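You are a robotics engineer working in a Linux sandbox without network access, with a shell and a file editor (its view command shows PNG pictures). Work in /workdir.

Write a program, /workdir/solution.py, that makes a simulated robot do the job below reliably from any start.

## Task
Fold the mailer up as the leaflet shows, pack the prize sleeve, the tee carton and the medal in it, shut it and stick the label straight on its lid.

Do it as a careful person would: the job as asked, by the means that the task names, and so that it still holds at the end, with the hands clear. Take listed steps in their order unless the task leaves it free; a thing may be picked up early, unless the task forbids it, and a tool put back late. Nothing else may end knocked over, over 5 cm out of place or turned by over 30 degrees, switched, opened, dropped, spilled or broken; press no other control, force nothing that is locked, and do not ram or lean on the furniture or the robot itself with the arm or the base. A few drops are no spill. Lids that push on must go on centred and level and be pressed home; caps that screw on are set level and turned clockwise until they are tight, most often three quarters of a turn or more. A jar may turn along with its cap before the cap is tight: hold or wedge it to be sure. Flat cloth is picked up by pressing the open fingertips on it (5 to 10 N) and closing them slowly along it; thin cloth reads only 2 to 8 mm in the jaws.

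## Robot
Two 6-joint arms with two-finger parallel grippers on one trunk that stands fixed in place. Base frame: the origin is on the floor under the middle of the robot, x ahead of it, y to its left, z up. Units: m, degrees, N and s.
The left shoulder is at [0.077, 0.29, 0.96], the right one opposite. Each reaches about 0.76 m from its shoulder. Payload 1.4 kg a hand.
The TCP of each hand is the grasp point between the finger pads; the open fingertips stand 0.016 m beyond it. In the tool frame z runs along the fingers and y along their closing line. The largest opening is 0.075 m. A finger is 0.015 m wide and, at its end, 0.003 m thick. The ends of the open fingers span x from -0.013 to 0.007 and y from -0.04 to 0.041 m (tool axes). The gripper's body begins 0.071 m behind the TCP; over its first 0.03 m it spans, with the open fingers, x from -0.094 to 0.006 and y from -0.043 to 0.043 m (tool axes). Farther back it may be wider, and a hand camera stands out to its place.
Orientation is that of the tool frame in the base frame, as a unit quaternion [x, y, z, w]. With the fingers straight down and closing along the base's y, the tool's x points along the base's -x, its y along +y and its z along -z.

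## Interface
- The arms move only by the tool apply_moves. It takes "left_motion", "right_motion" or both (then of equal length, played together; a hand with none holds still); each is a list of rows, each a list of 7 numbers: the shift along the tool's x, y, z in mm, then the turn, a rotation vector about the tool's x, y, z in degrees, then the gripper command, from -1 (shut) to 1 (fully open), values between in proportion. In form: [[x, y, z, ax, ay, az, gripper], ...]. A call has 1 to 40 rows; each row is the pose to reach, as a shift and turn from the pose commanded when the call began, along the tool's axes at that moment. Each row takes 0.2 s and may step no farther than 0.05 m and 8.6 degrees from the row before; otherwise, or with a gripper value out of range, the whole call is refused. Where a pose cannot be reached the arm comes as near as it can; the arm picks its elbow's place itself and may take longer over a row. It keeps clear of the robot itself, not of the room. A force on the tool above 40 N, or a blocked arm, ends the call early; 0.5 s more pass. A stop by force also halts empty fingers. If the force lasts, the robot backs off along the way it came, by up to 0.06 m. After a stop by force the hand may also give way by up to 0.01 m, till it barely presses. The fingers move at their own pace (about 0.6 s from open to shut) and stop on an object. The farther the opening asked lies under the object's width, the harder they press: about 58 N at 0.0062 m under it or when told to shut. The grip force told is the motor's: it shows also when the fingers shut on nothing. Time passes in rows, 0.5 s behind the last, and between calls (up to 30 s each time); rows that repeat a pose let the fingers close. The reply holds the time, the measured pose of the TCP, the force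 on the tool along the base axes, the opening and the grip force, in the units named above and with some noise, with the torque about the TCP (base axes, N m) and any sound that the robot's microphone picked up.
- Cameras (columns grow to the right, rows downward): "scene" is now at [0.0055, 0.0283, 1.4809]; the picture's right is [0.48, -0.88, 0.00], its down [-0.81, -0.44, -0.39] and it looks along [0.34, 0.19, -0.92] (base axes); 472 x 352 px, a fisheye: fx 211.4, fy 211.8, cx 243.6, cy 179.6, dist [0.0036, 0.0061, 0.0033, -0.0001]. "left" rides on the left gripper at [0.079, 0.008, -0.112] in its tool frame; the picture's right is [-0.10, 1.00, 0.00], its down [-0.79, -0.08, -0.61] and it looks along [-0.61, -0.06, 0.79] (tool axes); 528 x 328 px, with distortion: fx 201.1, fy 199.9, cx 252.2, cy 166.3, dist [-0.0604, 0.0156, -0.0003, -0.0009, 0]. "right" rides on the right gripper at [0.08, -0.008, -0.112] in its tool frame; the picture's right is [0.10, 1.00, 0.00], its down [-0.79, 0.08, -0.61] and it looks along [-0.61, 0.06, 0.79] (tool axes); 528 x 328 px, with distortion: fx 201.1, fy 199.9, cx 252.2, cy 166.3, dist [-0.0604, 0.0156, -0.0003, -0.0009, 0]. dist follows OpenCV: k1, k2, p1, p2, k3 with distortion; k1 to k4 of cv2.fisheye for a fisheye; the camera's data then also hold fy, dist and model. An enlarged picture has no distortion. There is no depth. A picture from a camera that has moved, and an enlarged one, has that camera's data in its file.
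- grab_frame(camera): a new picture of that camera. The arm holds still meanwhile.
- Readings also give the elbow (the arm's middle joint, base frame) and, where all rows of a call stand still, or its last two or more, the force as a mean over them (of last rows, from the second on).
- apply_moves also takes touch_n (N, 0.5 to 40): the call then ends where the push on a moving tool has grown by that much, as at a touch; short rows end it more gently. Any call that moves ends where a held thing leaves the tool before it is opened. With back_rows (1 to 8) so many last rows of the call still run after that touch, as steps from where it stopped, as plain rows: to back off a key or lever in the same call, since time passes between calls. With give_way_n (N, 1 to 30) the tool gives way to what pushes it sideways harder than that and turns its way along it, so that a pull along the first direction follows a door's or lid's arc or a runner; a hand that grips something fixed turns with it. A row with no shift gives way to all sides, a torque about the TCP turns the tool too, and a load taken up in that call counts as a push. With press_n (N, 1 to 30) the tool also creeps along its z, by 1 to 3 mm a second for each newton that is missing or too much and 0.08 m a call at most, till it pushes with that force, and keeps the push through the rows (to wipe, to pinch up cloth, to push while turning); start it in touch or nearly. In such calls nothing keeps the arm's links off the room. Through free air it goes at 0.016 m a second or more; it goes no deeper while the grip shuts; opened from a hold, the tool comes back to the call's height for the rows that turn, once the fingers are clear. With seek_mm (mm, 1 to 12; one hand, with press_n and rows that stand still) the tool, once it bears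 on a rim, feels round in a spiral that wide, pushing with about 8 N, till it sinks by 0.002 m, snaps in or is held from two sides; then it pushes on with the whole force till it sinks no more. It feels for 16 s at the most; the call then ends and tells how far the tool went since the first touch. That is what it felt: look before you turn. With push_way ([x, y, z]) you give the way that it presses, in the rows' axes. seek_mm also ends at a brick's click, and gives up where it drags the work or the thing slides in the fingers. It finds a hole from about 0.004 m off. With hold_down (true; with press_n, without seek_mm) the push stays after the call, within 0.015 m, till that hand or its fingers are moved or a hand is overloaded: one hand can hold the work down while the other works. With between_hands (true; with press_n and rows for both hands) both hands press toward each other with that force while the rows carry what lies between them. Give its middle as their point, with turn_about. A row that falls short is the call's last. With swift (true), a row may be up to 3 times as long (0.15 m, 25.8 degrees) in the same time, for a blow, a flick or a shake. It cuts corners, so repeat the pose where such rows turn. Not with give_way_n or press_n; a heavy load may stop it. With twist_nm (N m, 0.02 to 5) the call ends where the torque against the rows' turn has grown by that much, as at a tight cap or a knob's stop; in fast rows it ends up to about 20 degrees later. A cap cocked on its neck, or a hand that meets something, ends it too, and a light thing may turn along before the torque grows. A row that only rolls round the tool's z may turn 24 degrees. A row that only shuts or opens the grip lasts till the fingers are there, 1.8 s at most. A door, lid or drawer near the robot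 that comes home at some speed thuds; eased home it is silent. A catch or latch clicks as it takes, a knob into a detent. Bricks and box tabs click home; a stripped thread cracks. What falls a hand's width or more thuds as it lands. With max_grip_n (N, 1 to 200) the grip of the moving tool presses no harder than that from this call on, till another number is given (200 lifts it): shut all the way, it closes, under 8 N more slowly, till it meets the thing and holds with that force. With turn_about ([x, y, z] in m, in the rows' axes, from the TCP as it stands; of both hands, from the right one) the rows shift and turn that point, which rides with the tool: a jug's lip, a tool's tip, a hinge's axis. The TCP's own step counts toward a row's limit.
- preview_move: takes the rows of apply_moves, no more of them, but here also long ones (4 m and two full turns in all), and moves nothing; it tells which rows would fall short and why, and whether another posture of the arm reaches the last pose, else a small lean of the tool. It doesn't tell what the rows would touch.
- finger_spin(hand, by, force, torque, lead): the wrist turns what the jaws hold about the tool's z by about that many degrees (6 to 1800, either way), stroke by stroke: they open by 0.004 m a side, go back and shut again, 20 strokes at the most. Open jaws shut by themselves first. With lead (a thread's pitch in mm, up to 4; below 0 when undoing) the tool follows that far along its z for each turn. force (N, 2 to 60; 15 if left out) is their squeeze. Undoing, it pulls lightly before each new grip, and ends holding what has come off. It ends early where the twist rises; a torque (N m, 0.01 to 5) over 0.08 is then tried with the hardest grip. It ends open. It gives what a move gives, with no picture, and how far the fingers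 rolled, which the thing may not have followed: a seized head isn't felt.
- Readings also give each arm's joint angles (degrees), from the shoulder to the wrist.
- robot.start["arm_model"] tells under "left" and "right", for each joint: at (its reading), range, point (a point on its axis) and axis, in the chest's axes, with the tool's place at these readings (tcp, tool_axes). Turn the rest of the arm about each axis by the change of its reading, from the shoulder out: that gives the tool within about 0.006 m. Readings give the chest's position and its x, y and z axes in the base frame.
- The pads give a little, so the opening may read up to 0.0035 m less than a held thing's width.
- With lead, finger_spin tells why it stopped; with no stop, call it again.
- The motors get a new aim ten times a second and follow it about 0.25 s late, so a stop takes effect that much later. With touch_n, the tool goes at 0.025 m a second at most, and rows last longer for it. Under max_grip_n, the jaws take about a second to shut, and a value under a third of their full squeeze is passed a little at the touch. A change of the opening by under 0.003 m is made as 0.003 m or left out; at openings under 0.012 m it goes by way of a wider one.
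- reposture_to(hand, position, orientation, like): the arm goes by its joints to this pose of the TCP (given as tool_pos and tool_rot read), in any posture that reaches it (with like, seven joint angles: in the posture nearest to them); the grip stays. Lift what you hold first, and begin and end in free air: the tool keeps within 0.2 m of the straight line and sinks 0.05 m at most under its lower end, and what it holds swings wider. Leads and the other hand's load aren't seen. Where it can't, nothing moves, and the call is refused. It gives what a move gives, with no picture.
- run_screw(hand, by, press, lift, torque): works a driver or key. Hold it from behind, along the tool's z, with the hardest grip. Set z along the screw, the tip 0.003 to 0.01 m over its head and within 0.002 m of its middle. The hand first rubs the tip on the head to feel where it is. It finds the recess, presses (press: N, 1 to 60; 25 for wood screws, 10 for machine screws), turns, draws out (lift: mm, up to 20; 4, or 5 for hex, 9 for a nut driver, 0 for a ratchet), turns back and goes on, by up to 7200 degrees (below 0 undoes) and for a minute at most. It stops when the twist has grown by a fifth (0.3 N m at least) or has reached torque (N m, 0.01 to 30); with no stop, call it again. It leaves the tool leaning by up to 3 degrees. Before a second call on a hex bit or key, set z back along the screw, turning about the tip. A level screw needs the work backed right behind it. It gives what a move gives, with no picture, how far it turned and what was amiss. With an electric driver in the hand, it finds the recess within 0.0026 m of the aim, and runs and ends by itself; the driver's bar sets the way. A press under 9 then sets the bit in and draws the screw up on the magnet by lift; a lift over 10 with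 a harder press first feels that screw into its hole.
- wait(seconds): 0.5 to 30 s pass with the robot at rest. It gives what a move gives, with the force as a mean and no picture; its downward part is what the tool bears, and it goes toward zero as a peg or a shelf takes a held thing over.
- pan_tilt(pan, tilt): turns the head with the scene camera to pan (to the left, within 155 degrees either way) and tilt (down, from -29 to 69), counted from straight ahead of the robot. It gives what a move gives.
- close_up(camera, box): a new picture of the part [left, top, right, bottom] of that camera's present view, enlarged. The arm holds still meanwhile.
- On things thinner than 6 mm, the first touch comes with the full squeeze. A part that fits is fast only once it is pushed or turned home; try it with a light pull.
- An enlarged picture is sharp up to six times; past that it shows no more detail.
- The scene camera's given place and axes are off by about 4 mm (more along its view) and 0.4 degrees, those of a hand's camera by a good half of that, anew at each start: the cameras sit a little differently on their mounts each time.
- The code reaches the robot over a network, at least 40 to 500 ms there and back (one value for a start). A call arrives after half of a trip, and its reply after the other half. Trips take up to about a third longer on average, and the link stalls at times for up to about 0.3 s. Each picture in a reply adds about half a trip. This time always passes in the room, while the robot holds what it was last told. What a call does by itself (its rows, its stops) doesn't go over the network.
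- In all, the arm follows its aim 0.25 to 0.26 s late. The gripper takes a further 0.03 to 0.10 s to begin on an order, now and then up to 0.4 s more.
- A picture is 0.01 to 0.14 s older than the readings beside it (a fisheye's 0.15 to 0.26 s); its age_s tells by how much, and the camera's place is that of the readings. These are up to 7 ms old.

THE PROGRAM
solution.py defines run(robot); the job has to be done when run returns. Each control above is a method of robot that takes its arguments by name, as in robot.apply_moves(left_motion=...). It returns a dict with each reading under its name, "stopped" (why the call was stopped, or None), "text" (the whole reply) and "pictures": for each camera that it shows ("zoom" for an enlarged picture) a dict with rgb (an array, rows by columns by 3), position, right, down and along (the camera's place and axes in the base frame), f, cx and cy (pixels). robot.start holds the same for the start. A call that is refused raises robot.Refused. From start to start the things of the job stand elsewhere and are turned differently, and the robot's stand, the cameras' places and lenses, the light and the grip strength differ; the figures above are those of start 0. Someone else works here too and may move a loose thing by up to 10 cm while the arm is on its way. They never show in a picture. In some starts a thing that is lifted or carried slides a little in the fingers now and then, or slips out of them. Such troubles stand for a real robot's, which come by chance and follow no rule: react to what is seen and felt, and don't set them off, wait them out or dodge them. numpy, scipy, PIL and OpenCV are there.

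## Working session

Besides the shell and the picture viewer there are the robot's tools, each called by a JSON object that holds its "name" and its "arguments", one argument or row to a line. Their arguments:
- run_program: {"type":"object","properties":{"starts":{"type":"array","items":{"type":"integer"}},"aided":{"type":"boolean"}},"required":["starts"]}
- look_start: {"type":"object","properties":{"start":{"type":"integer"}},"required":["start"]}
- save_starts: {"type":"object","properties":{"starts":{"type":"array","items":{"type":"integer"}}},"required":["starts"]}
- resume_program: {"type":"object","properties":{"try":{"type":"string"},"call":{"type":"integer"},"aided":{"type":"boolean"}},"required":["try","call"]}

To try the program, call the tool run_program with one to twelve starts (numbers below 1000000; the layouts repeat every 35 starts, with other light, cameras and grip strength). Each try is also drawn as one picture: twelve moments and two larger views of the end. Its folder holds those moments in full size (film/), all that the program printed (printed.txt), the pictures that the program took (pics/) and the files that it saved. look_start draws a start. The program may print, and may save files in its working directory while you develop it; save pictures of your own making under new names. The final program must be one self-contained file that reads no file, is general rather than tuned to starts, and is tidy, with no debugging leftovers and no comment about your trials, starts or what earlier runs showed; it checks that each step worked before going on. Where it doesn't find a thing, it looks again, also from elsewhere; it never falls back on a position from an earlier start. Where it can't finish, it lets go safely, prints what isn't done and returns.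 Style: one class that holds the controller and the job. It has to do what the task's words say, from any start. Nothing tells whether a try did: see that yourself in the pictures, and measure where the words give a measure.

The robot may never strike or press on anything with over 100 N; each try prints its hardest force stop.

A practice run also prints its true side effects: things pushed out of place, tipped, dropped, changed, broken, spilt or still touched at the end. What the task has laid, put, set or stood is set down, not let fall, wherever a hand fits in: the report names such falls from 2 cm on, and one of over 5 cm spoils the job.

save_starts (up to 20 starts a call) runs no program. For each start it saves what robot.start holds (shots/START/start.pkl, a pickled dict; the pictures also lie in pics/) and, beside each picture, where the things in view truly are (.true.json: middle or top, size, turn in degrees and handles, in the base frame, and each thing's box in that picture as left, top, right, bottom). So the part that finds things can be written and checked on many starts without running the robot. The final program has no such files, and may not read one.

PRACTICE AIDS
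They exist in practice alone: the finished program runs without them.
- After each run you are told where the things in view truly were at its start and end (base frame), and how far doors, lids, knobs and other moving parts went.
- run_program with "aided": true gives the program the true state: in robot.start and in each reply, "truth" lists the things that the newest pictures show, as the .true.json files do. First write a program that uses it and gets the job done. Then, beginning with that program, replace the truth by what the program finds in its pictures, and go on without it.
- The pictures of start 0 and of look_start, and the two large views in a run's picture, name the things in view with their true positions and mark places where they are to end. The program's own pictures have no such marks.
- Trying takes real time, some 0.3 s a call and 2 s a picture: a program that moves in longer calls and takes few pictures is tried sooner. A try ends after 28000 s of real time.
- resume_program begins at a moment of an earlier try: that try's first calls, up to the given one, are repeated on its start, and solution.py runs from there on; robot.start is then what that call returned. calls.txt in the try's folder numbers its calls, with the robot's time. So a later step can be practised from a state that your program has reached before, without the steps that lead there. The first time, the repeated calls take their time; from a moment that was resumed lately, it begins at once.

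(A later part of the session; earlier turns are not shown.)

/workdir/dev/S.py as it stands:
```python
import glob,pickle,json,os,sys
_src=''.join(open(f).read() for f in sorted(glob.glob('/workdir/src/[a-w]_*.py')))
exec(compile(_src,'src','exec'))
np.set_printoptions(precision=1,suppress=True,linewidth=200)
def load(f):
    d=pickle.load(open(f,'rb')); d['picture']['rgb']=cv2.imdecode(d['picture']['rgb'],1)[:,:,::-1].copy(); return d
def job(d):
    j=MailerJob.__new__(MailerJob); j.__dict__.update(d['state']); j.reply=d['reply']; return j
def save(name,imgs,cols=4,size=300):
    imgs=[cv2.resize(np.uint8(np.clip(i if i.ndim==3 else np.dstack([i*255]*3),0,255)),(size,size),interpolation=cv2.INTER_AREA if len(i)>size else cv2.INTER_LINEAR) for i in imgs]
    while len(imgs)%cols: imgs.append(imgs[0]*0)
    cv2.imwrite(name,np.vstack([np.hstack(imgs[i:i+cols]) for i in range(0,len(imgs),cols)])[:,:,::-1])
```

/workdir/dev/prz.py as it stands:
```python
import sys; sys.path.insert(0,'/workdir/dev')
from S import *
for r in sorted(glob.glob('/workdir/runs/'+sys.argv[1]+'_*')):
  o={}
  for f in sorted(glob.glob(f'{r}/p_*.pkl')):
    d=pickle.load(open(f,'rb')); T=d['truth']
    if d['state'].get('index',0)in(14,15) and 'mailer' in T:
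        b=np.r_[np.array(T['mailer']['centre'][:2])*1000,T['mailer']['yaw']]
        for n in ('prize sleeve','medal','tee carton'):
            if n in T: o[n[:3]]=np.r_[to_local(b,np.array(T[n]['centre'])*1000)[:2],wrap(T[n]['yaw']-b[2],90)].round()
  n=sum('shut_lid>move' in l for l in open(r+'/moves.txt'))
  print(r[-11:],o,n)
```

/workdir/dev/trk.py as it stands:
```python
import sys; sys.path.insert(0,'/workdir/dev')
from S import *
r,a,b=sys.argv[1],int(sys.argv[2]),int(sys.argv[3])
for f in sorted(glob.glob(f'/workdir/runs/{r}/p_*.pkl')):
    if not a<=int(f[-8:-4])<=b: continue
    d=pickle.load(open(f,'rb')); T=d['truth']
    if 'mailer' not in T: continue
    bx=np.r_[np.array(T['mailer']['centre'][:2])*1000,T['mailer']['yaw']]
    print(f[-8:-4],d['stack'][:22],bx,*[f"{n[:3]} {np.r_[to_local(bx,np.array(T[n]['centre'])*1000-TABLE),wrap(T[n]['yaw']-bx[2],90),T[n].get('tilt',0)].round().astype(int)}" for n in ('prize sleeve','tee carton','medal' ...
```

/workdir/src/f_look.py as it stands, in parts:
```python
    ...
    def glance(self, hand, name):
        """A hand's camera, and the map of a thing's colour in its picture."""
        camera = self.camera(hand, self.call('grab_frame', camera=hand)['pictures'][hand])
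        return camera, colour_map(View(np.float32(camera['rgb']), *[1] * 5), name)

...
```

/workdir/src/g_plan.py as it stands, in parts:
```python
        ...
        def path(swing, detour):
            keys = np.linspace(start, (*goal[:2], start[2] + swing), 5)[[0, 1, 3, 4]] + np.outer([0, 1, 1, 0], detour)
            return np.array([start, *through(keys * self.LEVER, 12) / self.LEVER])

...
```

{"name": "run_program", "arguments": {
  "starts": [155,156,158,159,160,161,162,163],
  "aided": true
}}

```text
start 155: the program ran to its end; ended at 1166 s after 518 calls; force stops 0; side effects: none; picture: runs/108_start155/film.png
truly, at the start (base frame, m): mailer middle [0.388, -0.039, 0.741], turned -105.0 degrees; prize sleeve middle [0.541, 0.204, 0.761], turned 38.0 degrees; mailer inside top [0.392, -0.04, 0.743], turned -105.0 degrees; tee carton middle [0.357, 0.211, 0.749], turned 92.0 degrees; medal middle [0.346, -0.275, 0.749], turned -20.0 degrees; label middle [0.527, -0.262, 0.804], turned -80.0 degrees; mailer left front ear middle [0.342, 0.079, 0.741], turned to -0.0 degrees (shut 90.0, open 0.0); mailer left outer wall middle [0.418, 0.069, 0.741], turned to -0.0 degrees (shut 90.0, open 0.0); mailer front wall middle [0.314, -0.018, 0.741], turned to 0.0 degrees (shut 90.0, open 0.0); mailer left wall top middle [0.426, 0.1, 0.741], turned to -0.0 degrees (shut 90.0, open 0.0); mailer left inner wall middle [0.434, 0.13, 0.741], turned to -0.0 degrees (shut 90.0, open 0.0); mailer right front ear middle [0.288, -0.116, 0.741], turned to -0.0 degrees (shut 90.0, open 0.0); mailer right outer wall middle [0.358, -0.147, 0.741], turned to -0.0 degrees (shut 90.0, open 0.0); mailer right wall top middle [0.35, -0.178, 0.741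], turned to -0.0 degrees (shut 90.0, open 0.0); mailer right inner wall middle [0.342, -0.207, 0.741], turned to -0.0 degrees (shut 90.0, open 0.0); mailer left back ear middle [0.488, 0.038, 0.741], turned to 0.0 degrees (shut 90.0, open 0.0)
truly, at the end (base frame, m): mailer middle [0.4, 0.016, 0.741], turned -86.0 degrees; label middle [0.409, -0.005, 0.798], turned -86.0 degrees; label block middle [0.555, -0.257, 0.772], turned -80.0 degrees; mailer left wall top middle [0.395, 0.096, 0.798], turned to 94.7 degrees (shut 90.0, open 0.0); mailer left front ear middle [0.367, 0.094, 0.769], turned to 89.4 degrees (shut 90.0, open 0.0); mailer left outer wall middle [0.395, 0.1, 0.77], turned to 89.5 degrees (shut 90.0, open 0.0)
truly, parts that move: mailer left front ear turns from 90 (shut) to 0 (open) degrees: -0 at the start, -24.6 to 144.6 on the way, 89.4 at the end; mailer left outer wall turns from 90 (shut) to 0 (open) degrees: -0 at the start, -1.1 to 90.4 on the way, 89.5 at the end; mailer front wall turns from 90 (shut) to 0 (open) degrees: 0 at the start, 0 to 146.9 on the way, 89.1 at the end; mailer left wall top turns from 90 (shut) to 0 (open) degrees: -0 at the start, -0.4 to 101.1 on the way, 94.7 at the end; mailer left inner wall turns from 90 (shut) to 0 (open) degrees: -0 at the start, -0 to 108.3 on the way, 84.5 at the end; mailer right front ear turns from 90 (shut) to 0 (open) degrees: -0 at the start, -24.6 to 144.6 on the way, 89.4 at the end; mailer right outer wall turns from 90 (shut) to 0 (open) degrees: -0 at the start, -0.8 to 90.4 on the way, 89.5 at the end; mailer right wall top turns from 90 (shut) to 0 (open) degrees: -0 at the start, -0.2 to 98.2 on the way, 94.7 at the end
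The mailer is folded, packed, shut and labelled.

start 156: the program ran to its end; ended at 1370 s after 529 calls; force stops 0; side effects: none; picture: runs/108_start156/film.png
truly, at the start (base frame, m): mailer middle [0.371, -0.079, 0.741], turned -77.0 degrees; prize sleeve middle [0.612, 0.157, 0.761], turned -25.0 degrees; mailer inside top [0.375, -0.079, 0.743], turned -77.0 degrees; tee carton middle [0.319, 0.281, 0.749], turned 15.0 degrees; medal middle [0.366, -0.316, 0.749], turned 81.0 degrees; label middle [0.571, -0.289, 0.804], turned -92.0 degrees; mailer left front ear middle [0.274, 0.002, 0.741], turned to -0.0 degrees (shut 90.0, open 0.0); mailer left wall top middle [0.339, 0.061, 0.741], turned to -0.0 degrees (shut 90.0, open 0.0); mailer left inner wall middle [0.332, 0.091, 0.741], turned to -0.0 degrees (shut 90.0, open 0.0); mailer left outer wall middle [0.346, 0.03, 0.741], turned to -0.0 degrees (shut 90.0, open 0.0); mailer front wall middle [0.296, -0.096, 0.741], turned to 0.0 degrees (shut 90.0, open 0.0); mailer left back ear middle [0.423, 0.036, 0.741], turned to 0.0 degrees (shut 90.0, open 0.0); mailer back wall middle [0.447, -0.062, 0.741], turned to -0.0 degrees (shut 90.0, open 0.0); mailer left lid wing middle [0.5, 0.045, 0.741], turned to 0.0 degrees (shut 90.0, open 0.0); mailer right front ear middle [0.319, -0.195, 0.741], turned to -0.0 degrees (shut 90.0, open 0.0); mailer right outer wall middle [0.396, -0.189, 0.741], turned to -0.0 degrees (shut 90.0, open 0.0)
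truly, at the end (base frame, m): mailer middle [0.432, 0.058, 0.741], turned -79.0 degrees; label middle [0.439, 0.04, 0.798], turned -79.0 degrees; mailer left wall top middle [0.417, 0.137, 0.798], turned to 94.6 degrees (shut 90.0, open 0.0); mailer left front ear middle [0.389, 0.132, 0.769], turned to 89.4 degrees (shut 90.0, open 0.0); mailer left outer wall middle [0.416, 0.14, 0.77], turned to 89.5 degrees (shut 90.0, open 0.0); mailer left inner wall middle [0.417, 0.133, 0.77], turned to 84.7 degrees (shut 90.0, open 0.0); mailer left lid wing middle [0.419, 0.129, 0.776], turned to 88.9 degrees (shut 90.0, open 0.0)
truly, parts that move: mailer left front ear turns from 90 (shut) to 0 (open) degrees: -0 at the start, -24.5 to 145 on the way, 89.4 at the end; mailer left wall top turns from 90 (shut) to 0 (open) degrees: -0 at the start, -0 to 100.4 on the way, 94.6 at the end; mailer left inner wall turns from 90 (shut) to 0 (open) degrees: -0 at the start, -0 to 109.5 on the way, 84.7 at the end; mailer left outer wall turns from 90 (shut) to 0 (open) degrees: -0 at the start, -2.3 to 90.4 on the way, 89.5 at the end; mailer front wall turns from 90 (shut) to 0 (open) degrees: 0 at the start, 0 to 146.9 on the way, 89.2 at the end; mailer left back ear turns from 90 (shut) to 0 (open) degrees: 0 at the start, -1.3 to 138 on the way, 89.4 at the end; mailer back wall turns from 90 (shut) to 0 (open) degrees: -0 at the start, -0.1 to 137.1 on the way, 91.3 at the end; mailer left lid wing turns from 90 (shut) to 0 (open) degrees: 0 at the start, -9.8 to 144.2 on the way, 88.9 at the end
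The mailer is folded, packed, shut and labelled.

start 158: the program ran to its end; ended at 1297 s after 531 calls; force stops 0; side effects: none; picture: runs/108_start158/film.png
truly, at the start (base frame, m): mailer middle [0.376, 0.041, 0.741], turned -82.0 degrees; prize sleeve middle [0.422, 0.39, 0.761], turned -83.0 degrees; mailer inside top [0.38, 0.041, 0.743], turned -82.0 degrees; tee carton middle [0.51, 0.299, 0.749], turned -19.0 degrees; medal middle [0.419, -0.297, 0.749], turned 108.0 degrees; label middle [0.538, -0.141, 0.804], turned -121.0 degrees; mailer right front ear middle [0.315, -0.07, 0.741], turned to -0.0 degrees (shut 90.0, open 0.0); mailer right wall top middle [0.396, -0.102, 0.741], turned to -0.0 degrees (shut 90.0, open 0.0); mailer right inner wall middle [0.401, -0.132, 0.741], turned to -0.0 degrees (shut 90.0, open 0.0); mailer right outer wall middle [0.392, -0.07, 0.741], turned to -0.0 degrees (shut 90.0, open 0.0); mailer front wall middle [0.3, 0.03, 0.741], turned to 0.0 degrees (shut 90.0, open 0.0); mailer right back ear middle [0.466, -0.049, 0.741], turned to 0.0 degrees (shut 90.0, open 0.0); mailer back wall middle [0.453, 0.052, 0.741], turned to -0.0 degrees (shut 90.0, open 0.0); label block middle [0.562, -0.156, 0.772], turned -121.0 degrees; mailer right lid wing middle [0.541, -0.03, 0.741], turned to 0.0 degrees (shut 90.0, open 0.0); mailer left front ear middle [0.287, 0.13, 0.741], turned to -0.0 degrees (shut 90.0, open 0.0)
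truly, at the end (base frame, m): mailer middle [0.412, -0.012, 0.741], turned -93.0 degrees; label middle [0.416, -0.029, 0.798], turned -93.0 degrees; mailer right wall top middle [0.407, -0.092, 0.798], turned to 94.1 degrees (shut 90.0, open 0.0); mailer right front ear middle [0.379, -0.09, 0.769], turned to 89.4 degrees (shut 90.0, open 0.0)
truly, parts that move: mailer right front ear turns from 90 (shut) to 0 (open) degrees: -0 at the start, -22.6 to 144.7 on the way, 89.4 at the end; mailer right wall top turns from 90 (shut) to 0 (open) degrees: -0 at the start, -0.2 to 98.7 on the way, 94.1 at the end; mailer right inner wall turns from 90 (shut) to 0 (open) degrees: -0 at the start, -0 to 103.2 on the way, 85.2 at the end; mailer right outer wall turns from 90 (shut) to 0 (open) degrees: -0 at the start, -2.5 to 90.5 on the way, 89.5 at the end; mailer front wall turns from 90 (shut) to 0 (open) degrees: 0 at the start, 0 to 146.3 on the way, 89.2 at the end; mailer right back ear turns from 90 (shut) to 0 (open) degrees: 0 at the start, -1.3 to 137.2 on the way, 89.4 at the end; mailer back wall turns from 90 (shut) to 0 (open) degrees: -0 at the start, -0.2 to 136.9 on the way, 91.3 at the end; mailer right lid wing turns from 90 (shut) to 0 (open) degrees: 0 at the start, -1.6 to 145.2 on the way, 88.9 at the end
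The mailer is folded, packed, shut and labelled.

start 159: the program ran to its end; ended at 1243 s after 518 calls; force stops 0; side effects: none; picture: runs/108_start159/film.png
truly, at the start (base frame, m): mailer middle [0.334, 0.191, 0.741], turned -114.0 degrees; prize sleeve middle [0.481, 0.346, 0.761], turned 77.0 degrees; mailer inside top [0.337, 0.189, 0.743], turned -114.0 degrees; tee carton middle [0.587, 0.305, 0.749], turned 104.0 degrees; medal middle [0.32, -0.226, 0.749], turned -148.0 degrees; label middle [0.598, -0.077, 0.804], turned -112.0 degrees; mailer right inner wall middle [0.263, 0.031, 0.741], turned to -0.0 degrees (shut 90.0, open 0.0); mailer right wall top middle [0.275, 0.059, 0.741], turned to -0.0 degrees (shut 90.0, open 0.0); mailer right outer wall middle [0.288, 0.088, 0.741], turned to -0.0 degrees (shut 90.0, open 0.0); mailer left front ear middle [0.306, 0.314, 0.741], turned to -0.0 degrees (shut 90.0, open 0.0); mailer right back ear middle [0.362, 0.067, 0.741], turned to 0.0 degrees (shut 90.0, open 0.0); mailer front wall middle [0.263, 0.222, 0.741], turned to 0.0 degrees (shut 90.0, open 0.0); mailer left outer wall middle [0.379, 0.293, 0.741], turned to -0.0 degrees (shut 90.0, open 0.0); mailer right front ear middle [0.223, 0.129, 0.741], turned to -0.0 degrees (shut 90.0, open 0.0); mailer left wall top middle [0.392, 0.322, 0.741], turned to -0.0 degrees (shut 90.0, open 0.0); mailer right lid wing middle [0.436, 0.044, 0.741], turned to 0.0 degrees (shut 90.0, open 0.0)
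truly, at the end (base frame, m): mailer middle [0.412, -0.003, 0.741], turned -90.0 degrees; label middle [0.414, -0.019, 0.798], turned -90.0 degrees; mailer left wall top middle [0.412, 0.078, 0.798], turned to 94.7 degrees (shut 90.0, open 0.0); mailer right wall top middle [0.412, -0.083, 0.798], turned to 94.7 degrees (shut 90.0, open 0.0); mailer left front ear middle [0.384, 0.078, 0.769], turned to 89.4 degrees (shut 90.0, open 0.0); mailer right front ear middle [0.384, -0.083, 0.769], turned to 89.4 degrees (shut 90.0, open 0.0)
truly, parts that move: mailer right inner wall turns from 90 (shut) to 0 (open) degrees: -0 at the start, -0.1 to 111 on the way, 84.5 at the end; mailer right wall top turns from 90 (shut) to 0 (open) degrees: -0 at the start, -0.2 to 99 on the way, 94.7 at the end; mailer right outer wall turns from 90 (shut) to 0 (open) degrees: -0 at the start, -1.4 to 90.4 on the way, 89.5 at the end; mailer left front ear turns from 90 (shut) to 0 (open) degrees: -0 at the start, -23.7 to 143.2 on the way, 89.4 at the end; mailer right back ear turns from 90 (shut) to 0 (open) degrees: 0 at the start, -1.3 to 136.8 on the way, 89.4 at the end; mailer front wall turns from 90 (shut) to 0 (open) degrees: 0 at the start, 0 to 146.6 on the way, 89.1 at the end; mailer left outer wall turns from 90 (shut) to 0 (open) degrees: -0 at the start, -1.3 to 90.4 on the way, 89.5 at the end; mailer right front ear turns from 90 (shut) to 0 (open) degrees: -0 at the start, -23.7 to 145.7 on the way, 89.4 at the end
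retry 355 packing the sleeve : the left hand holds 0.0 mm instead of 42 mm
The mailer is folded, packed, shut and labelled.

start 160: the program ran to its end; ended at 1260 s after 535 calls; force stops 0; side effects: none; picture: runs/108_start160/film.png
truly, at the start (base frame, m): mailer middle [0.311, -0.004, 0.741], turned -60.0 degrees; prize sleeve middle [0.481, 0.324, 0.761], turned 125.0 degrees; mailer inside top [0.314, -0.002, 0.743], turned -60.0 degrees; tee carton middle [0.581, 0.18, 0.749], turned -106.0 degrees; medal middle [0.25, -0.21, 0.749], turned 25.0 degrees; label middle [0.379, -0.257, 0.804], turned -89.0 degrees; label block middle [0.407, -0.257, 0.772], turned -89.0 degrees; mailer left back ear middle [0.325, 0.122, 0.741], turned to 0.0 degrees (shut 90.0, open 0.0); mailer right inner wall middle [0.399, -0.154, 0.741], turned to -0.0 degrees (shut 90.0, open 0.0); mailer left outer wall middle [0.254, 0.093, 0.741], turned to -0.0 degrees (shut 90.0, open 0.0); mailer right wall top middle [0.384, -0.128, 0.741], turned to -0.0 degrees (shut 90.0, open 0.0); mailer left wall top middle [0.238, 0.12, 0.741], turned to -0.0 degrees (shut 90.0, open 0.0); mailer right front ear middle [0.296, -0.129, 0.741], turned to -0.0 degrees (shut 90.0, open 0.0); mailer right outer wall middle [0.367, -0.1, 0.741], turned to -0.0 degrees (shut 90.0, open 0.0); mailer left inner wall middle [0.222, 0.147, 0.741], turned to -0.0 degrees (shut 90.0, open 0.0); mailer left lid wing middle [0.396, 0.154, 0.741], turned to 0.0 degrees (shut 90.0, open 0.0)
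truly, at the end (base frame, m): mailer middle [0.411, 0.049, 0.741], turned -80.0 degrees; label middle [0.423, 0.033, 0.798], turned -79.0 degrees; label block middle [0.407, -0.257, 0.772], turned -89.0 degrees; mailer left wall top middle [0.398, 0.128, 0.798], turned to 94.7 degrees (shut 90.0, open 0.0); mailer left front ear middle [0.37, 0.123, 0.769], turned to 89.4 degrees (shut 90.0, open 0.0); mailer left outer wall middle [0.397, 0.131, 0.77], turned to 89.5 degrees (shut 90.0, open 0.0); mailer left inner wall middle [0.398, 0.124, 0.77], turned to 84.5 degrees (shut 90.0, open 0.0); mailer left lid wing middle [0.4, 0.12, 0.776], turned to 88.9 degrees (shut 90.0, open 0.0)
truly, parts that move: mailer left back ear turns from 90 (shut) to 0 (open) degrees: 0 at the start, -1.9 to 138.2 on the way, 89.4 at the end; mailer right inner wall turns from 90 (shut) to 0 (open) degrees: -0 at the start, -0.3 to 105.8 on the way, 84.5 at the end; mailer left outer wall turns from 90 (shut) to 0 (open) degrees: -0 at the start, -1.6 to 90.4 on the way, 89.5 at the end; mailer right wall top turns from 90 (shut) to 0 (open) degrees: -0 at the start, -0.8 to 98.7 on the way, 94.7 at the end; mailer left wall top turns from 90 (shut) to 0 (open) degrees: -0 at the start, -0.2 to 102.7 on the way, 94.7 at the end; mailer right front ear turns from 90 (shut) to 0 (open) degrees: -0 at the start, -24.9 to 144.8 on the way, 89.4 at the end; mailer right outer wall turns from 90 (shut) to 0 (open) degrees: -0 at the start, -2.4 to 90.4 on the way, 89.5 at the end; mailer left inner wall turns from 90 (shut) to 0 (open) degrees: -0 at the start, -0.1 to 109.1 on the way, 84.5 at the end
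The mailer is folded, packed, shut and labelled.

start 161: the program ran to its end; ended at 1208 s after 521 calls; force stops 0; side effects: none; picture: runs/108_start161/film.png
truly, at the start (base frame, m): mailer middle [0.458, -0.062, 0.741], turned -129.0 degrees; prize sleeve middle [0.539, 0.241, 0.761], turned -96.0 degrees; mailer inside top [0.461, -0.065, 0.743], turned -129.0 degrees; tee carton middle [0.639, 0.233, 0.749], turned 119.0 degrees; medal middle [0.442, -0.421, 0.749], turned 148.0 degrees; mailer right inner wall middle [0.348, -0.198, 0.741], turned to -0.0 degrees (shut 90.0, open 0.0); mailer right wall top middle [0.368, -0.174, 0.741], turned to -0.0 degrees (shut 90.0, open 0.0); mailer right outer wall middle [0.388, -0.149, 0.741], turned to -0.0 degrees (shut 90.0, open 0.0); mailer right front ear middle [0.335, -0.093, 0.741], turned to -0.0 degrees (shut 90.0, open 0.0); mailer right back ear middle [0.454, -0.189, 0.741], turned to 0.0 degrees (shut 90.0, open 0.0); mailer right lid wing middle [0.519, -0.23, 0.741], turned to 0.0 degrees (shut 90.0, open 0.0); mailer front wall middle [0.398, -0.014, 0.741], turned to 0.0 degrees (shut 90.0, open 0.0); mailer back wall middle [0.518, -0.111, 0.741], turned to -0.0 degrees (shut 90.0, open 0.0); mailer lid middle [0.577, -0.158, 0.741], turned to -0.0 degrees (shut 90.0, open 0.0); mailer left front ear middle [0.462, 0.064, 0.741], turned to -0.0 degrees (shut 90.0, open 0.0); mailer left outer wall middle [0.528, 0.025, 0.741], turned to -0.0 degrees (shut 90.0, open 0.0)
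truly, at the end (base frame, m): mailer middle [0.416, 0.015, 0.741], turned -87.0 degrees; label middle [0.426, 0.007, 0.798], turned -86.0 degrees; mailer left wall top middle [0.411, 0.095, 0.798], turned to 94.7 degrees (shut 90.0, open 0.0); mailer left front ear middle [0.383, 0.094, 0.769], turned to 89.4 degrees (shut 90.0, open 0.0); mailer left outer wall middle [0.411, 0.099, 0.77], turned to 89.5 degrees (shut 90.0, open 0.0); mailer left inner wall middle [0.412, 0.091, 0.77], turned to 84.5 degrees (shut 90.0, open 0.0); mailer left lid wing middle [0.413, 0.088, 0.776], turned to 88.9 degrees (shut 90.0, open 0.0)
truly, parts that move: mailer right inner wall turns from 90 (shut) to 0 (open) degrees: -0 at the start, -2.4 to 109.9 on the way, 84.5 at the end; mailer right wall top turns from 90 (shut) to 0 (open) degrees: -0 at the start, -1 to 106.8 on the way, 94.8 at the end; mailer right outer wall turns from 90 (shut) to 0 (open) degrees: -0 at the start, -0.4 to 90.5 on the way, 89.5 at the end; mailer right front ear turns from 90 (shut) to 0 (open) degrees: -0 at the start, -22.3 to 143.4 on the way, 89.4 at the end; mailer right back ear turns from 90 (shut) to 0 (open) degrees: 0 at the start, -1.3 to 138.3 on the way, 89.4 at the end; mailer right lid wing turns from 90 (shut) to 0 (open) degrees: 0 at the start, -0.4 to 144 on the way, 88.9 at the end; mailer front wall turns from 90 (shut) to 0 (open) degrees: 0 at the start, 0 to 146.1 on the way, 89.1 at the end; mailer back wall turns from 90 (shut) to 0 (open) degrees: -0 at the start, -0.2 to 137.2 on the way, 91.3 at the end
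The mailer is folded, packed, shut and labelled.

start 162: the program ran to its end; ended at 1440 s after 641 calls; force stops 0; side effects: none; picture: runs/108_start162/film.png
truly, at the start (base frame, m): mailer middle [0.381, 0.127, 0.741], turned -83.0 degrees; prize sleeve middle [0.515, 0.434, 0.761], turned 109.0 degrees; mailer inside top [0.385, 0.128, 0.743], turned -83.0 degrees; tee carton middle [0.417, 0.442, 0.749], turned -29.0 degrees; medal middle [0.487, -0.104, 0.749], turned 171.0 degrees; label middle [0.601, -0.04, 0.804], turned -97.0 degrees; mailer left front ear middle [0.293, 0.218, 0.741], turned to -0.0 degrees (shut 90.0, open 0.0); mailer left inner wall middle [0.36, 0.301, 0.741], turned to -0.0 degrees (shut 90.0, open 0.0); mailer left wall top middle [0.363, 0.27, 0.741], turned to -0.0 degrees (shut 90.0, open 0.0); mailer left outer wall middle [0.367, 0.238, 0.741], turned to -0.0 degrees (shut 90.0, open 0.0); mailer front wall middle [0.305, 0.118, 0.741], turned to 0.0 degrees (shut 90.0, open 0.0); mailer left back ear middle [0.444, 0.237, 0.741], turned to 0.0 degrees (shut 90.0, open 0.0); mailer back wall middle [0.458, 0.137, 0.741], turned to -0.0 degrees (shut 90.0, open 0.0); mailer left lid wing middle [0.522, 0.238, 0.741], turned to 0.0 degrees (shut 90.0, open 0.0); mailer right front ear middle [0.318, 0.017, 0.741], turned to -0.0 degrees (shut 90.0, open 0.0); mailer lid middle [0.534, 0.146, 0.741], turned to -0.0 degrees (shut 90.0, open 0.0)
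truly, at the end (base frame, m): mailer middle [0.392, 0.005, 0.741], turned -93.0 degrees; label middle [0.395, -0.014, 0.798], turned -92.0 degrees; mailer left wall top middle [0.396, 0.085, 0.798], turned to 94.8 degrees (shut 90.0, open 0.0); mailer left front ear middle [0.368, 0.086, 0.769], turned to 89.4 degrees (shut 90.0, open 0.0); mailer right wall top middle [0.388, -0.075, 0.798], turned to 94.7 degrees (shut 90.0, open 0.0); mailer right front ear middle [0.36, -0.074, 0.769], turned to 89.4 degrees (shut 90.0, open 0.0)
truly, parts that move: mailer left front ear turns from 90 (shut) to 0 (open) degrees: -0 at the start, -26.9 to 145.2 on the way, 89.4 at the end; mailer left inner wall turns from 90 (shut) to 0 (open) degrees: -0 at the start, -0.1 to 106.2 on the way, 84.5 at the end; mailer left wall top turns from 90 (shut) to 0 (open) degrees: -0 at the start, -0 to 105 on the way, 94.8 at the end; mailer left outer wall turns from 90 (shut) to 0 (open) degrees: -0 at the start, -2.6 to 90.4 on the way, 89.5 at the end; mailer front wall turns from 90 (shut) to 0 (open) degrees: 0 at the start, 0 to 147.7 on the way, 89.1 at the end; mailer left back ear turns from 90 (shut) to 0 (open) degrees: 0 at the start, -2.2 to 137.5 on the way, 89.4 at the end; mailer back wall turns from 90 (shut) to 0 (open) degrees: -0 at the start, -0 to 137.7 on the way, 91.3 at the end; mailer left lid wing turns from 90 (shut) to 0 (open) degrees: 0 at the start, -13.8 to 143.7 on the way, 88.9 at the end
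retry 393 packing the sleeve : the sleeve is not in its place
retry 416 packing the sleeve : the left hand holds 0.0 mm instead of 9 mm
retry 447 packing the sleeve : the sleeve is not in its place
retry 521 packing the medal : the medal slid in the jaws
The mailer is folded, packed, shut and labelled.

start 163: the program ran to its end; ended at 1223 s after 542 calls; force stops 0; side effects: none; picture: runs/108_start163/film.png
truly, at the start (base frame, m): mailer middle [0.421, 0.089, 0.741], turned -104.0 degrees; prize sleeve middle [0.643, 0.24, 0.761], turned 55.0 degrees; mailer inside top [0.425, 0.088, 0.743], turned -104.0 degrees; tee carton middle [0.432, 0.389, 0.749], turned -22.0 degrees; medal middle [0.401, -0.228, 0.749], turned -63.0 degrees; label middle [0.653, -0.235, 0.804], turned -118.0 degrees; mailer left front ear middle [0.372, 0.205, 0.741], turned to -0.0 degrees (shut 90.0, open 0.0); mailer right inner wall middle [0.378, -0.081, 0.741], turned to -0.0 degrees (shut 90.0, open 0.0); mailer right wall top middle [0.386, -0.051, 0.741], turned to -0.0 degrees (shut 90.0, open 0.0); mailer right outer wall middle [0.394, -0.02, 0.741], turned to -0.0 degrees (shut 90.0, open 0.0); mailer right front ear middle [0.323, 0.009, 0.741], turned to -0.0 degrees (shut 90.0, open 0.0); mailer front wall middle [0.346, 0.108, 0.741], turned to 0.0 degrees (shut 90.0, open 0.0); mailer left outer wall middle [0.448, 0.198, 0.741], turned to -0.0 degrees (shut 90.0, open 0.0); mailer left wall top middle [0.456, 0.229, 0.741], turned to -0.0 degrees (shut 90.0, open 0.0); mailer left inner wall middle [0.463, 0.259, 0.741], turned to -0.0 degrees (shut 90.0, open 0.0); mailer right back ear middle [0.47, -0.028, 0.741], turned to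 0.0 degrees (shut 90.0, open 0.0)
truly, at the end (base frame, m): mailer middle [0.449, 0.014, 0.741], turned -86.0 degrees; label middle [0.453, -0.001, 0.798], turned -86.0 degrees
truly, parts that move: mailer left front ear turns from 90 (shut) to 0 (open) degrees: -0 at the start, -23.5 to 144.2 on the way, 89.4 at the end; mailer right inner wall turns from 90 (shut) to 0 (open) degrees: -0 at the start, -0 to 110 on the way, 84.6 at the end; mailer right wall top turns from 90 (shut) to 0 (open) degrees: -0 at the start, -0.2 to 99.1 on the way, 94.6 at the end; mailer right outer wall turns from 90 (shut) to 0 (open) degrees: -0 at the start, -3.2 to 90.4 on the way, 89.5 at the end; mailer right front ear turns from 90 (shut) to 0 (open) degrees: -0 at the start, -23.5 to 144.2 on the way, 89.4 at the end; mailer front wall turns from 90 (shut) to 0 (open) degrees: 0 at the start, 0 to 146.6 on the way, 89.2 at the end; mailer left outer wall turns from 90 (shut) to 0 (open) degrees: -0 at the start, -2.6 to 90.4 on the way, 89.5 at the end; mailer left wall top turns from 90 (shut) to 0 (open) degrees: -0 at the start, -0.4 to 98.2 on the way, 94.7 at the end
retry 72 folding the front wall : the right hand holds 0.0 mm instead of 49 mm
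The mailer is folded, packed, shut and labelled.
```

```bash
cd /workdir && grep -h " sight .*\] \[" runs/108_*/log.txt | sed -E 's/.*sight (...).*\] \[/\1[/' | tr -s ' ' | tr '\n' ' '; echo; python3 dev/prz.py 108 | sed 's/array//g'; python3 dev/trk.py 108_start162 375 480 | grep -v "seated>view\|measure" | cut -c1-110 | uniq -f2; awk '$1>=383 && $1<=392 || $1>=412 && $1<=416 || $1>=438 && $1<=444' runs/108_start162/moves.txt | cut -c1-120; W=150 dev/lg 108_start162 389 394;  W=150 dev/lg 108_start162 409 421; W=150 dev/lg 108_start162 443 447
```

```text
sle[-2.6 -0.5] tee[-1.2 0.1] med[ 3.8 -5.2] sle[-2.2 -0.4] tee[-2.3 -0.7] med[-0.8 0.5] sle[-2. -0.8] tee[0. 0.1] med[2.3 0.8] sle[-3.3 -0.2] tee[-1.3 -0.5] med[ 0. -0.3] sle[-1.1 0.6] tee[1.2 1.7] med[ 0.2 -1.7] sle[-1.7 -0.1] tee[-0.8 -0.3] med[ 0.6 -0. ] sle[-0. 0.1] sle[3.6 0.8] sle[0.7 0. ] tee[0.4 0.8] med[13.1 4.1] med[0.5 0.5] sle[-3.4 -0.4] tee[0.7 0.8] med[ 2.4 -3. ] 
08_start155 {'pri': ([-34.,   3.,   0.]), 'med': ([24.,  5.,  0.]), 'tee': ([28., -1., -1.])} 3
08_start156 {'pri': ([-37.,   2.,  -1.]), 'med': ([25.,  3.,  0.]), 'tee': ([21., -2., -1.])} 3
08_start158 {'pri': ([-34.,   4.,  -2.]), 'med': ([22.,  5., -1.]), 'tee': ([24.,  3., -1.])} 3
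08_start159 {'pri': ([-34.,   2.,  -1.]), 'med': ([24., -2.,  1.]), 'tee': ([26.,  6.,  0.])} 3
08_start160 {'pri': ([-34.,   3.,  -1.]), 'med': ([23., -4.,  0.]), 'tee': ([26., -2., -1.])} 3
08_start161 {'pri': ([-35.,   2.,  -2.]), 'med': ([25., -2.,  0.]), 'tee': ([28., -5., -1.])} 3
08_start162 {'pri': ([-38.,   3.,  -2.]), 'med': ([24., -1., -1.]), 'tee': ([22., -4., -2.])} 3
08_start163 {'pri': ([-38.,   3.,   0.]), 'med': ([24., -0.,  0.]), 'tee': ([23.,  1., -1.])} 3
0375 pack>stage>clear_way>o [421.   2. -84.] pri [-532  109   21  -36    0] tee [-507  -36    9  -36    0] med
0381 pack>pick>sight_in_jaw [421.   2. -84.] pri [-531  108   22  -37    0] tee [-507  -36    9  -36    0] med
0384 pack>sight_in_jaws>gla [421.   2. -84.] pri [-217  -27   62    0    1] tee [-507  -36    9  -36    0] med
0386 pack>watch>view [421.   2. -84.] pri [ -5 -24 100   0   1] tee [-507  -36    9  -36    0] med [192 114   
0391 pack>seated>watch>view [434.   6. -85.] pri [-33   0  24   1   0] tee [-503  -58    9  -35    0] med [193
0406 pack>stage>clear_way>s [438.   7. -86.] pri [-34  -1  24   1   0] tee [-501  -71    9  -34    0] med [192
0414 pack>stage>take>approa [449.  15. -98.] pri [-181   55   21    8    0] tee [-466 -184    9  -22    0] med
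0419 pack>seated>watch>view [ 460.   11. -101.] pri [-186   34   21   11    0] tee [-458 -219    9  -19    0] 
0429 pack>stage>watch>view [391.   5. -90.] pri [-182  138   21    0    0] tee [-497  -59    9  -30    0] med 
0435 pack>pick>sight_in_jaw [391.   5. -90.] pri [-184  138   21    0    0] tee [-497  -59    9  -30    0] med
0438 pack>sight_in_jaws>gla [391.   5. -90.] pri [-220  -28   52    0    1] tee [-497  -59    9  -30    0] med
0440 pack>watch>view [391.   5. -90.] pri [ -6 -27  93   0   1] tee [-497  -59    9  -30    0] med [182 163   
0445 pack>seated>watch>view [406.   7. -92.] pri [-32  -3  24   2   0] tee [-492  -91    9  -28    0] med [179
0460 pack>stage>clear_way>s [407.   8. -92.] pri [-33  -2  24   1   0] tee [-491  -92    9  -28    0] med [180
0473 pack>pick>sight_in_jaw [405.   8. -91.] pri [-238   17   21    1    0] tee [-493  -82    9  -29    0] med
0476 pack>sight_in_jaws>gla [405.   8. -91.] pri [-218  -17   60   -1    1] tee [-493  -82    9  -29    0] med
0478 pack>watch>view [405.   8. -91.] pri [ -4 -18 105  -1   1] tee [-493  -82    9  -29    0] med [182 152   
383 pack>travel l tip [215.8 -26.5  63.4] lag [-1.6  0.5  1.3] w 42.4 F [ 1. -0. -1.]
385 pack>move l tip [  4.  -23.6 100.6] lag [ 0.8  3.9 -2.5] w 42.4 F [-1.  2. -1.]
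387 pack>set_down>move l tip [35.  14.3 37.5] lag [ 0.8  3.8 -2.3] w 42.4 F [ 0. -2. -1.]
388 pack>set_down>move l tip [37.5 12.3 24.9] lag [-3.2  5.8 -3.8] w 42.4 F [-1. -0. -0.]
389 pack>set_down>release>draw_off l tip [ 32.   11.4 125. ] lag [3.6 1.3 3.2] w 49.3 F [ 2. -1. -1.]
390 pack>set_down>release>park>travel l tip [ 469.1 -153.2  223.5] lag [-1.  -1.4  3.5] w 75.0 F [-1. -1. -1.]
412 pack>stage>clear_way>shift>set_down>release>park>travel l tip [ 462.8 -172.1  223.8] lag [ 2.6 -0.6  3.8] w 75.0 F [
413 pack>stage>take>approach>travel l tip [ 80.8 -41.1 114.9] lag [1.6 0.7 0. ] w 27.9 F [0. 1. 1.]
415 pack>stage>take>move l tip [ 76.3 -16.8  55.1] lag [ 9.8 -2.8 12.7] w 27.9 F [-1.  2.  3.]
416 pack>stage>take>clamp>move l tip [ 80.2 -20.3  46.4] lag [6.4 0.7 4.2] w 0.0 F [-1.  0.  0.]
439 pack>move l tip [  3.3 -24.9 102.8] lag [ 0.   3.  -0.3] w 42.4 F [-1.  0. -1.]
441 pack>set_down>move l tip [34.6 13.6 36.6] lag [ 0.6  3.3 -3.1] w 42.4 F [ 1. -1. -2.]
442 pack>set_down>move l tip [33.7 17.  33.2] lag [1.8 2.6 4.4] w 42.4 F [-2.  1.  5.]
443 pack>set_down>release>draw_off l tip [ 32.   10.5 122.7] lag [2.7 0.8 0.8] w 49.6 F [ 0.  1. -1.]
444 pack>set_down>release>park>travel l tip [ 448.1 -167.   223. ] lag [ 1.5 -0.7  3. ] w 75.0 F [-0. -1. -1.]
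391 watch [438.3 2.9 -85.2] m0.91 err [ 4.3 -3.1 -0.2] F=88 B=90 Lo=89 Ro=89 Lt=80 Rt=85 Li=93 Ri=95 Lfe=87 Rfe=88 Lbe=83 Rbe=81 Lw=16
393 measure sleeve scene [434.2 35.6 -84.4] err [ 3.2 -3.4 -0.4]
393 FAILED packing the sleeve : the sleeve is not in its place
393 == STEP 10 packing the sleeve
394 watch [438.3 2.9 -85.2] m0.91 err [ 4.3 -3.1 -0.2] F=88 B=90 Lo=89 Ro=89 Lt=79 Rt=85 Li=93 Ri=95 Lfe=87 Rfe=88 Lbe=83 Rbe=81 Lw=16
409 grip pack>shift>set_down left 42.4
412 shifted to [540. 180. -90.]
416 grip pack>stage>take>clamp left 0.0
416 FAILED packing the sleeve : the left hand holds 0.0 mm instead of 9 mm
418 == STEP 10 packing the sleeve
419 watch [ 464. 7.7 -100.7] m0.94 err [ 4. -3.3 0.3] F=89 B=90 Lo=89 Ro=88 Lt=79 Rt=84 Li=93 Ri=95 Lfe=87 Rfe=91 Lbe=83 Rbe=82 Lw=14
445 watch [410.3 4.1 -91.8] m0.91 err [ 4.3 -2.9 0.2] F=89 B=91 Lo=89 Ro=89 Lt=79(82) Rt=84 Li=93 Ri=95 Lfe=88 Rfe=91 Lbe=83 Rbe=82 Lw=14
447 measure sleeve scene [408.2 35.8 -90.6] err [ 4.2 -3.2 -0.6]
447 FAILED packing the sleeve : the sleeve is not in its place
447 == STEP 10 packing the sleeve
```

```bash
cd /workdir && python3 dev/trk.py 108_start162 505 545 | grep "sight" | sed 's/pri.*med/med/' | cut -c1-110; awk '$1>=510 && $1<=520' runs/108_start162/moves.txt | cut -c1-110; cat > /tmp/b4.py <<'E'
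import sys; sys.path.insert(0,'/workdir/dev')
from S import *
ims=[]
for f in sorted(glob.glob('/workdir/runs/108_start162/p_05*.pkl')+glob.glob('/workdir/runs/108_start155/p_*.pkl')):
    d=pickle.load(open(f,'rb'))
    if d['stack'].startswith(('pack>pick>sight','pack>sight')) and d['state']['index']==12:
        d=load(f); j=job(d); j.call=lambda *a,**k:{'pictures':{d['source']:d['picture']}}
        n='medal'; ims+=[d['picture']['rgb'][:220,150:355],j.glance(d['source'],n)[1][:220,150:355]]
save('/tmp/a.png',ims[:12],4,170)
E
python3 /tmp/b4.py
```

```text
0514 pack>pick>sight_in_jaw [422.  10. -92.] med [182 138   9   2   0]
0517 pack>sight_in_jaws>gla [422.  10. -92.] med [217 -22  45   0   0]
0532 pack>pick>sight_in_jaw [422.  10. -92.] med [217 -26   9   0   0]
0535 pack>sight_in_jaws>gla [422.  10. -92.] med [217 -24  44   0   0]
510 pack>pick>travel r tip [207.4 135.9  78.3] lag [-3.   0.5  3.3] w 74.5 F [-3.  0. -1.]
512 pack>pick>move r tip [179.7 137.4   5.8] lag [-0.7  1.   0.8] w 74.5 F [0. 0. 1.]
513 pack>pick>clamp>move r tip [179.8 137.4   5.5] lag [-0.7  0.9  0.5] w 49.8 F [-1. -0. -0.]
515 pack>pick>move r tip [179.8 134.1  25.6] lag [-3.8  1.1 -4.4] w 49.8 F [ 0. -1. -1.]
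516 pack>travel r tip [215.4 -23.8  41. ] lag [ 1.2 -0.4  0.9] w 49.8 F [ 1. -0.  0.]
518 pack>set_down>move r tip [214.7 -22.6  23.5] lag [2.3 0.2 3.4] w 49.8 F [ 0. -0.  0.]
519 pack>set_down>move r tip [216.9 -29.4   6.2] lag [-4.4 -1.7 -0.7] w 49.8 F [ 1. -0. -0.]
520 pack>set_down>release>draw_off r tip [213.9 -27.7 106.1] lag [4.6 0.9 6. ] w 69.7 F [-0. -1. -2.]
```

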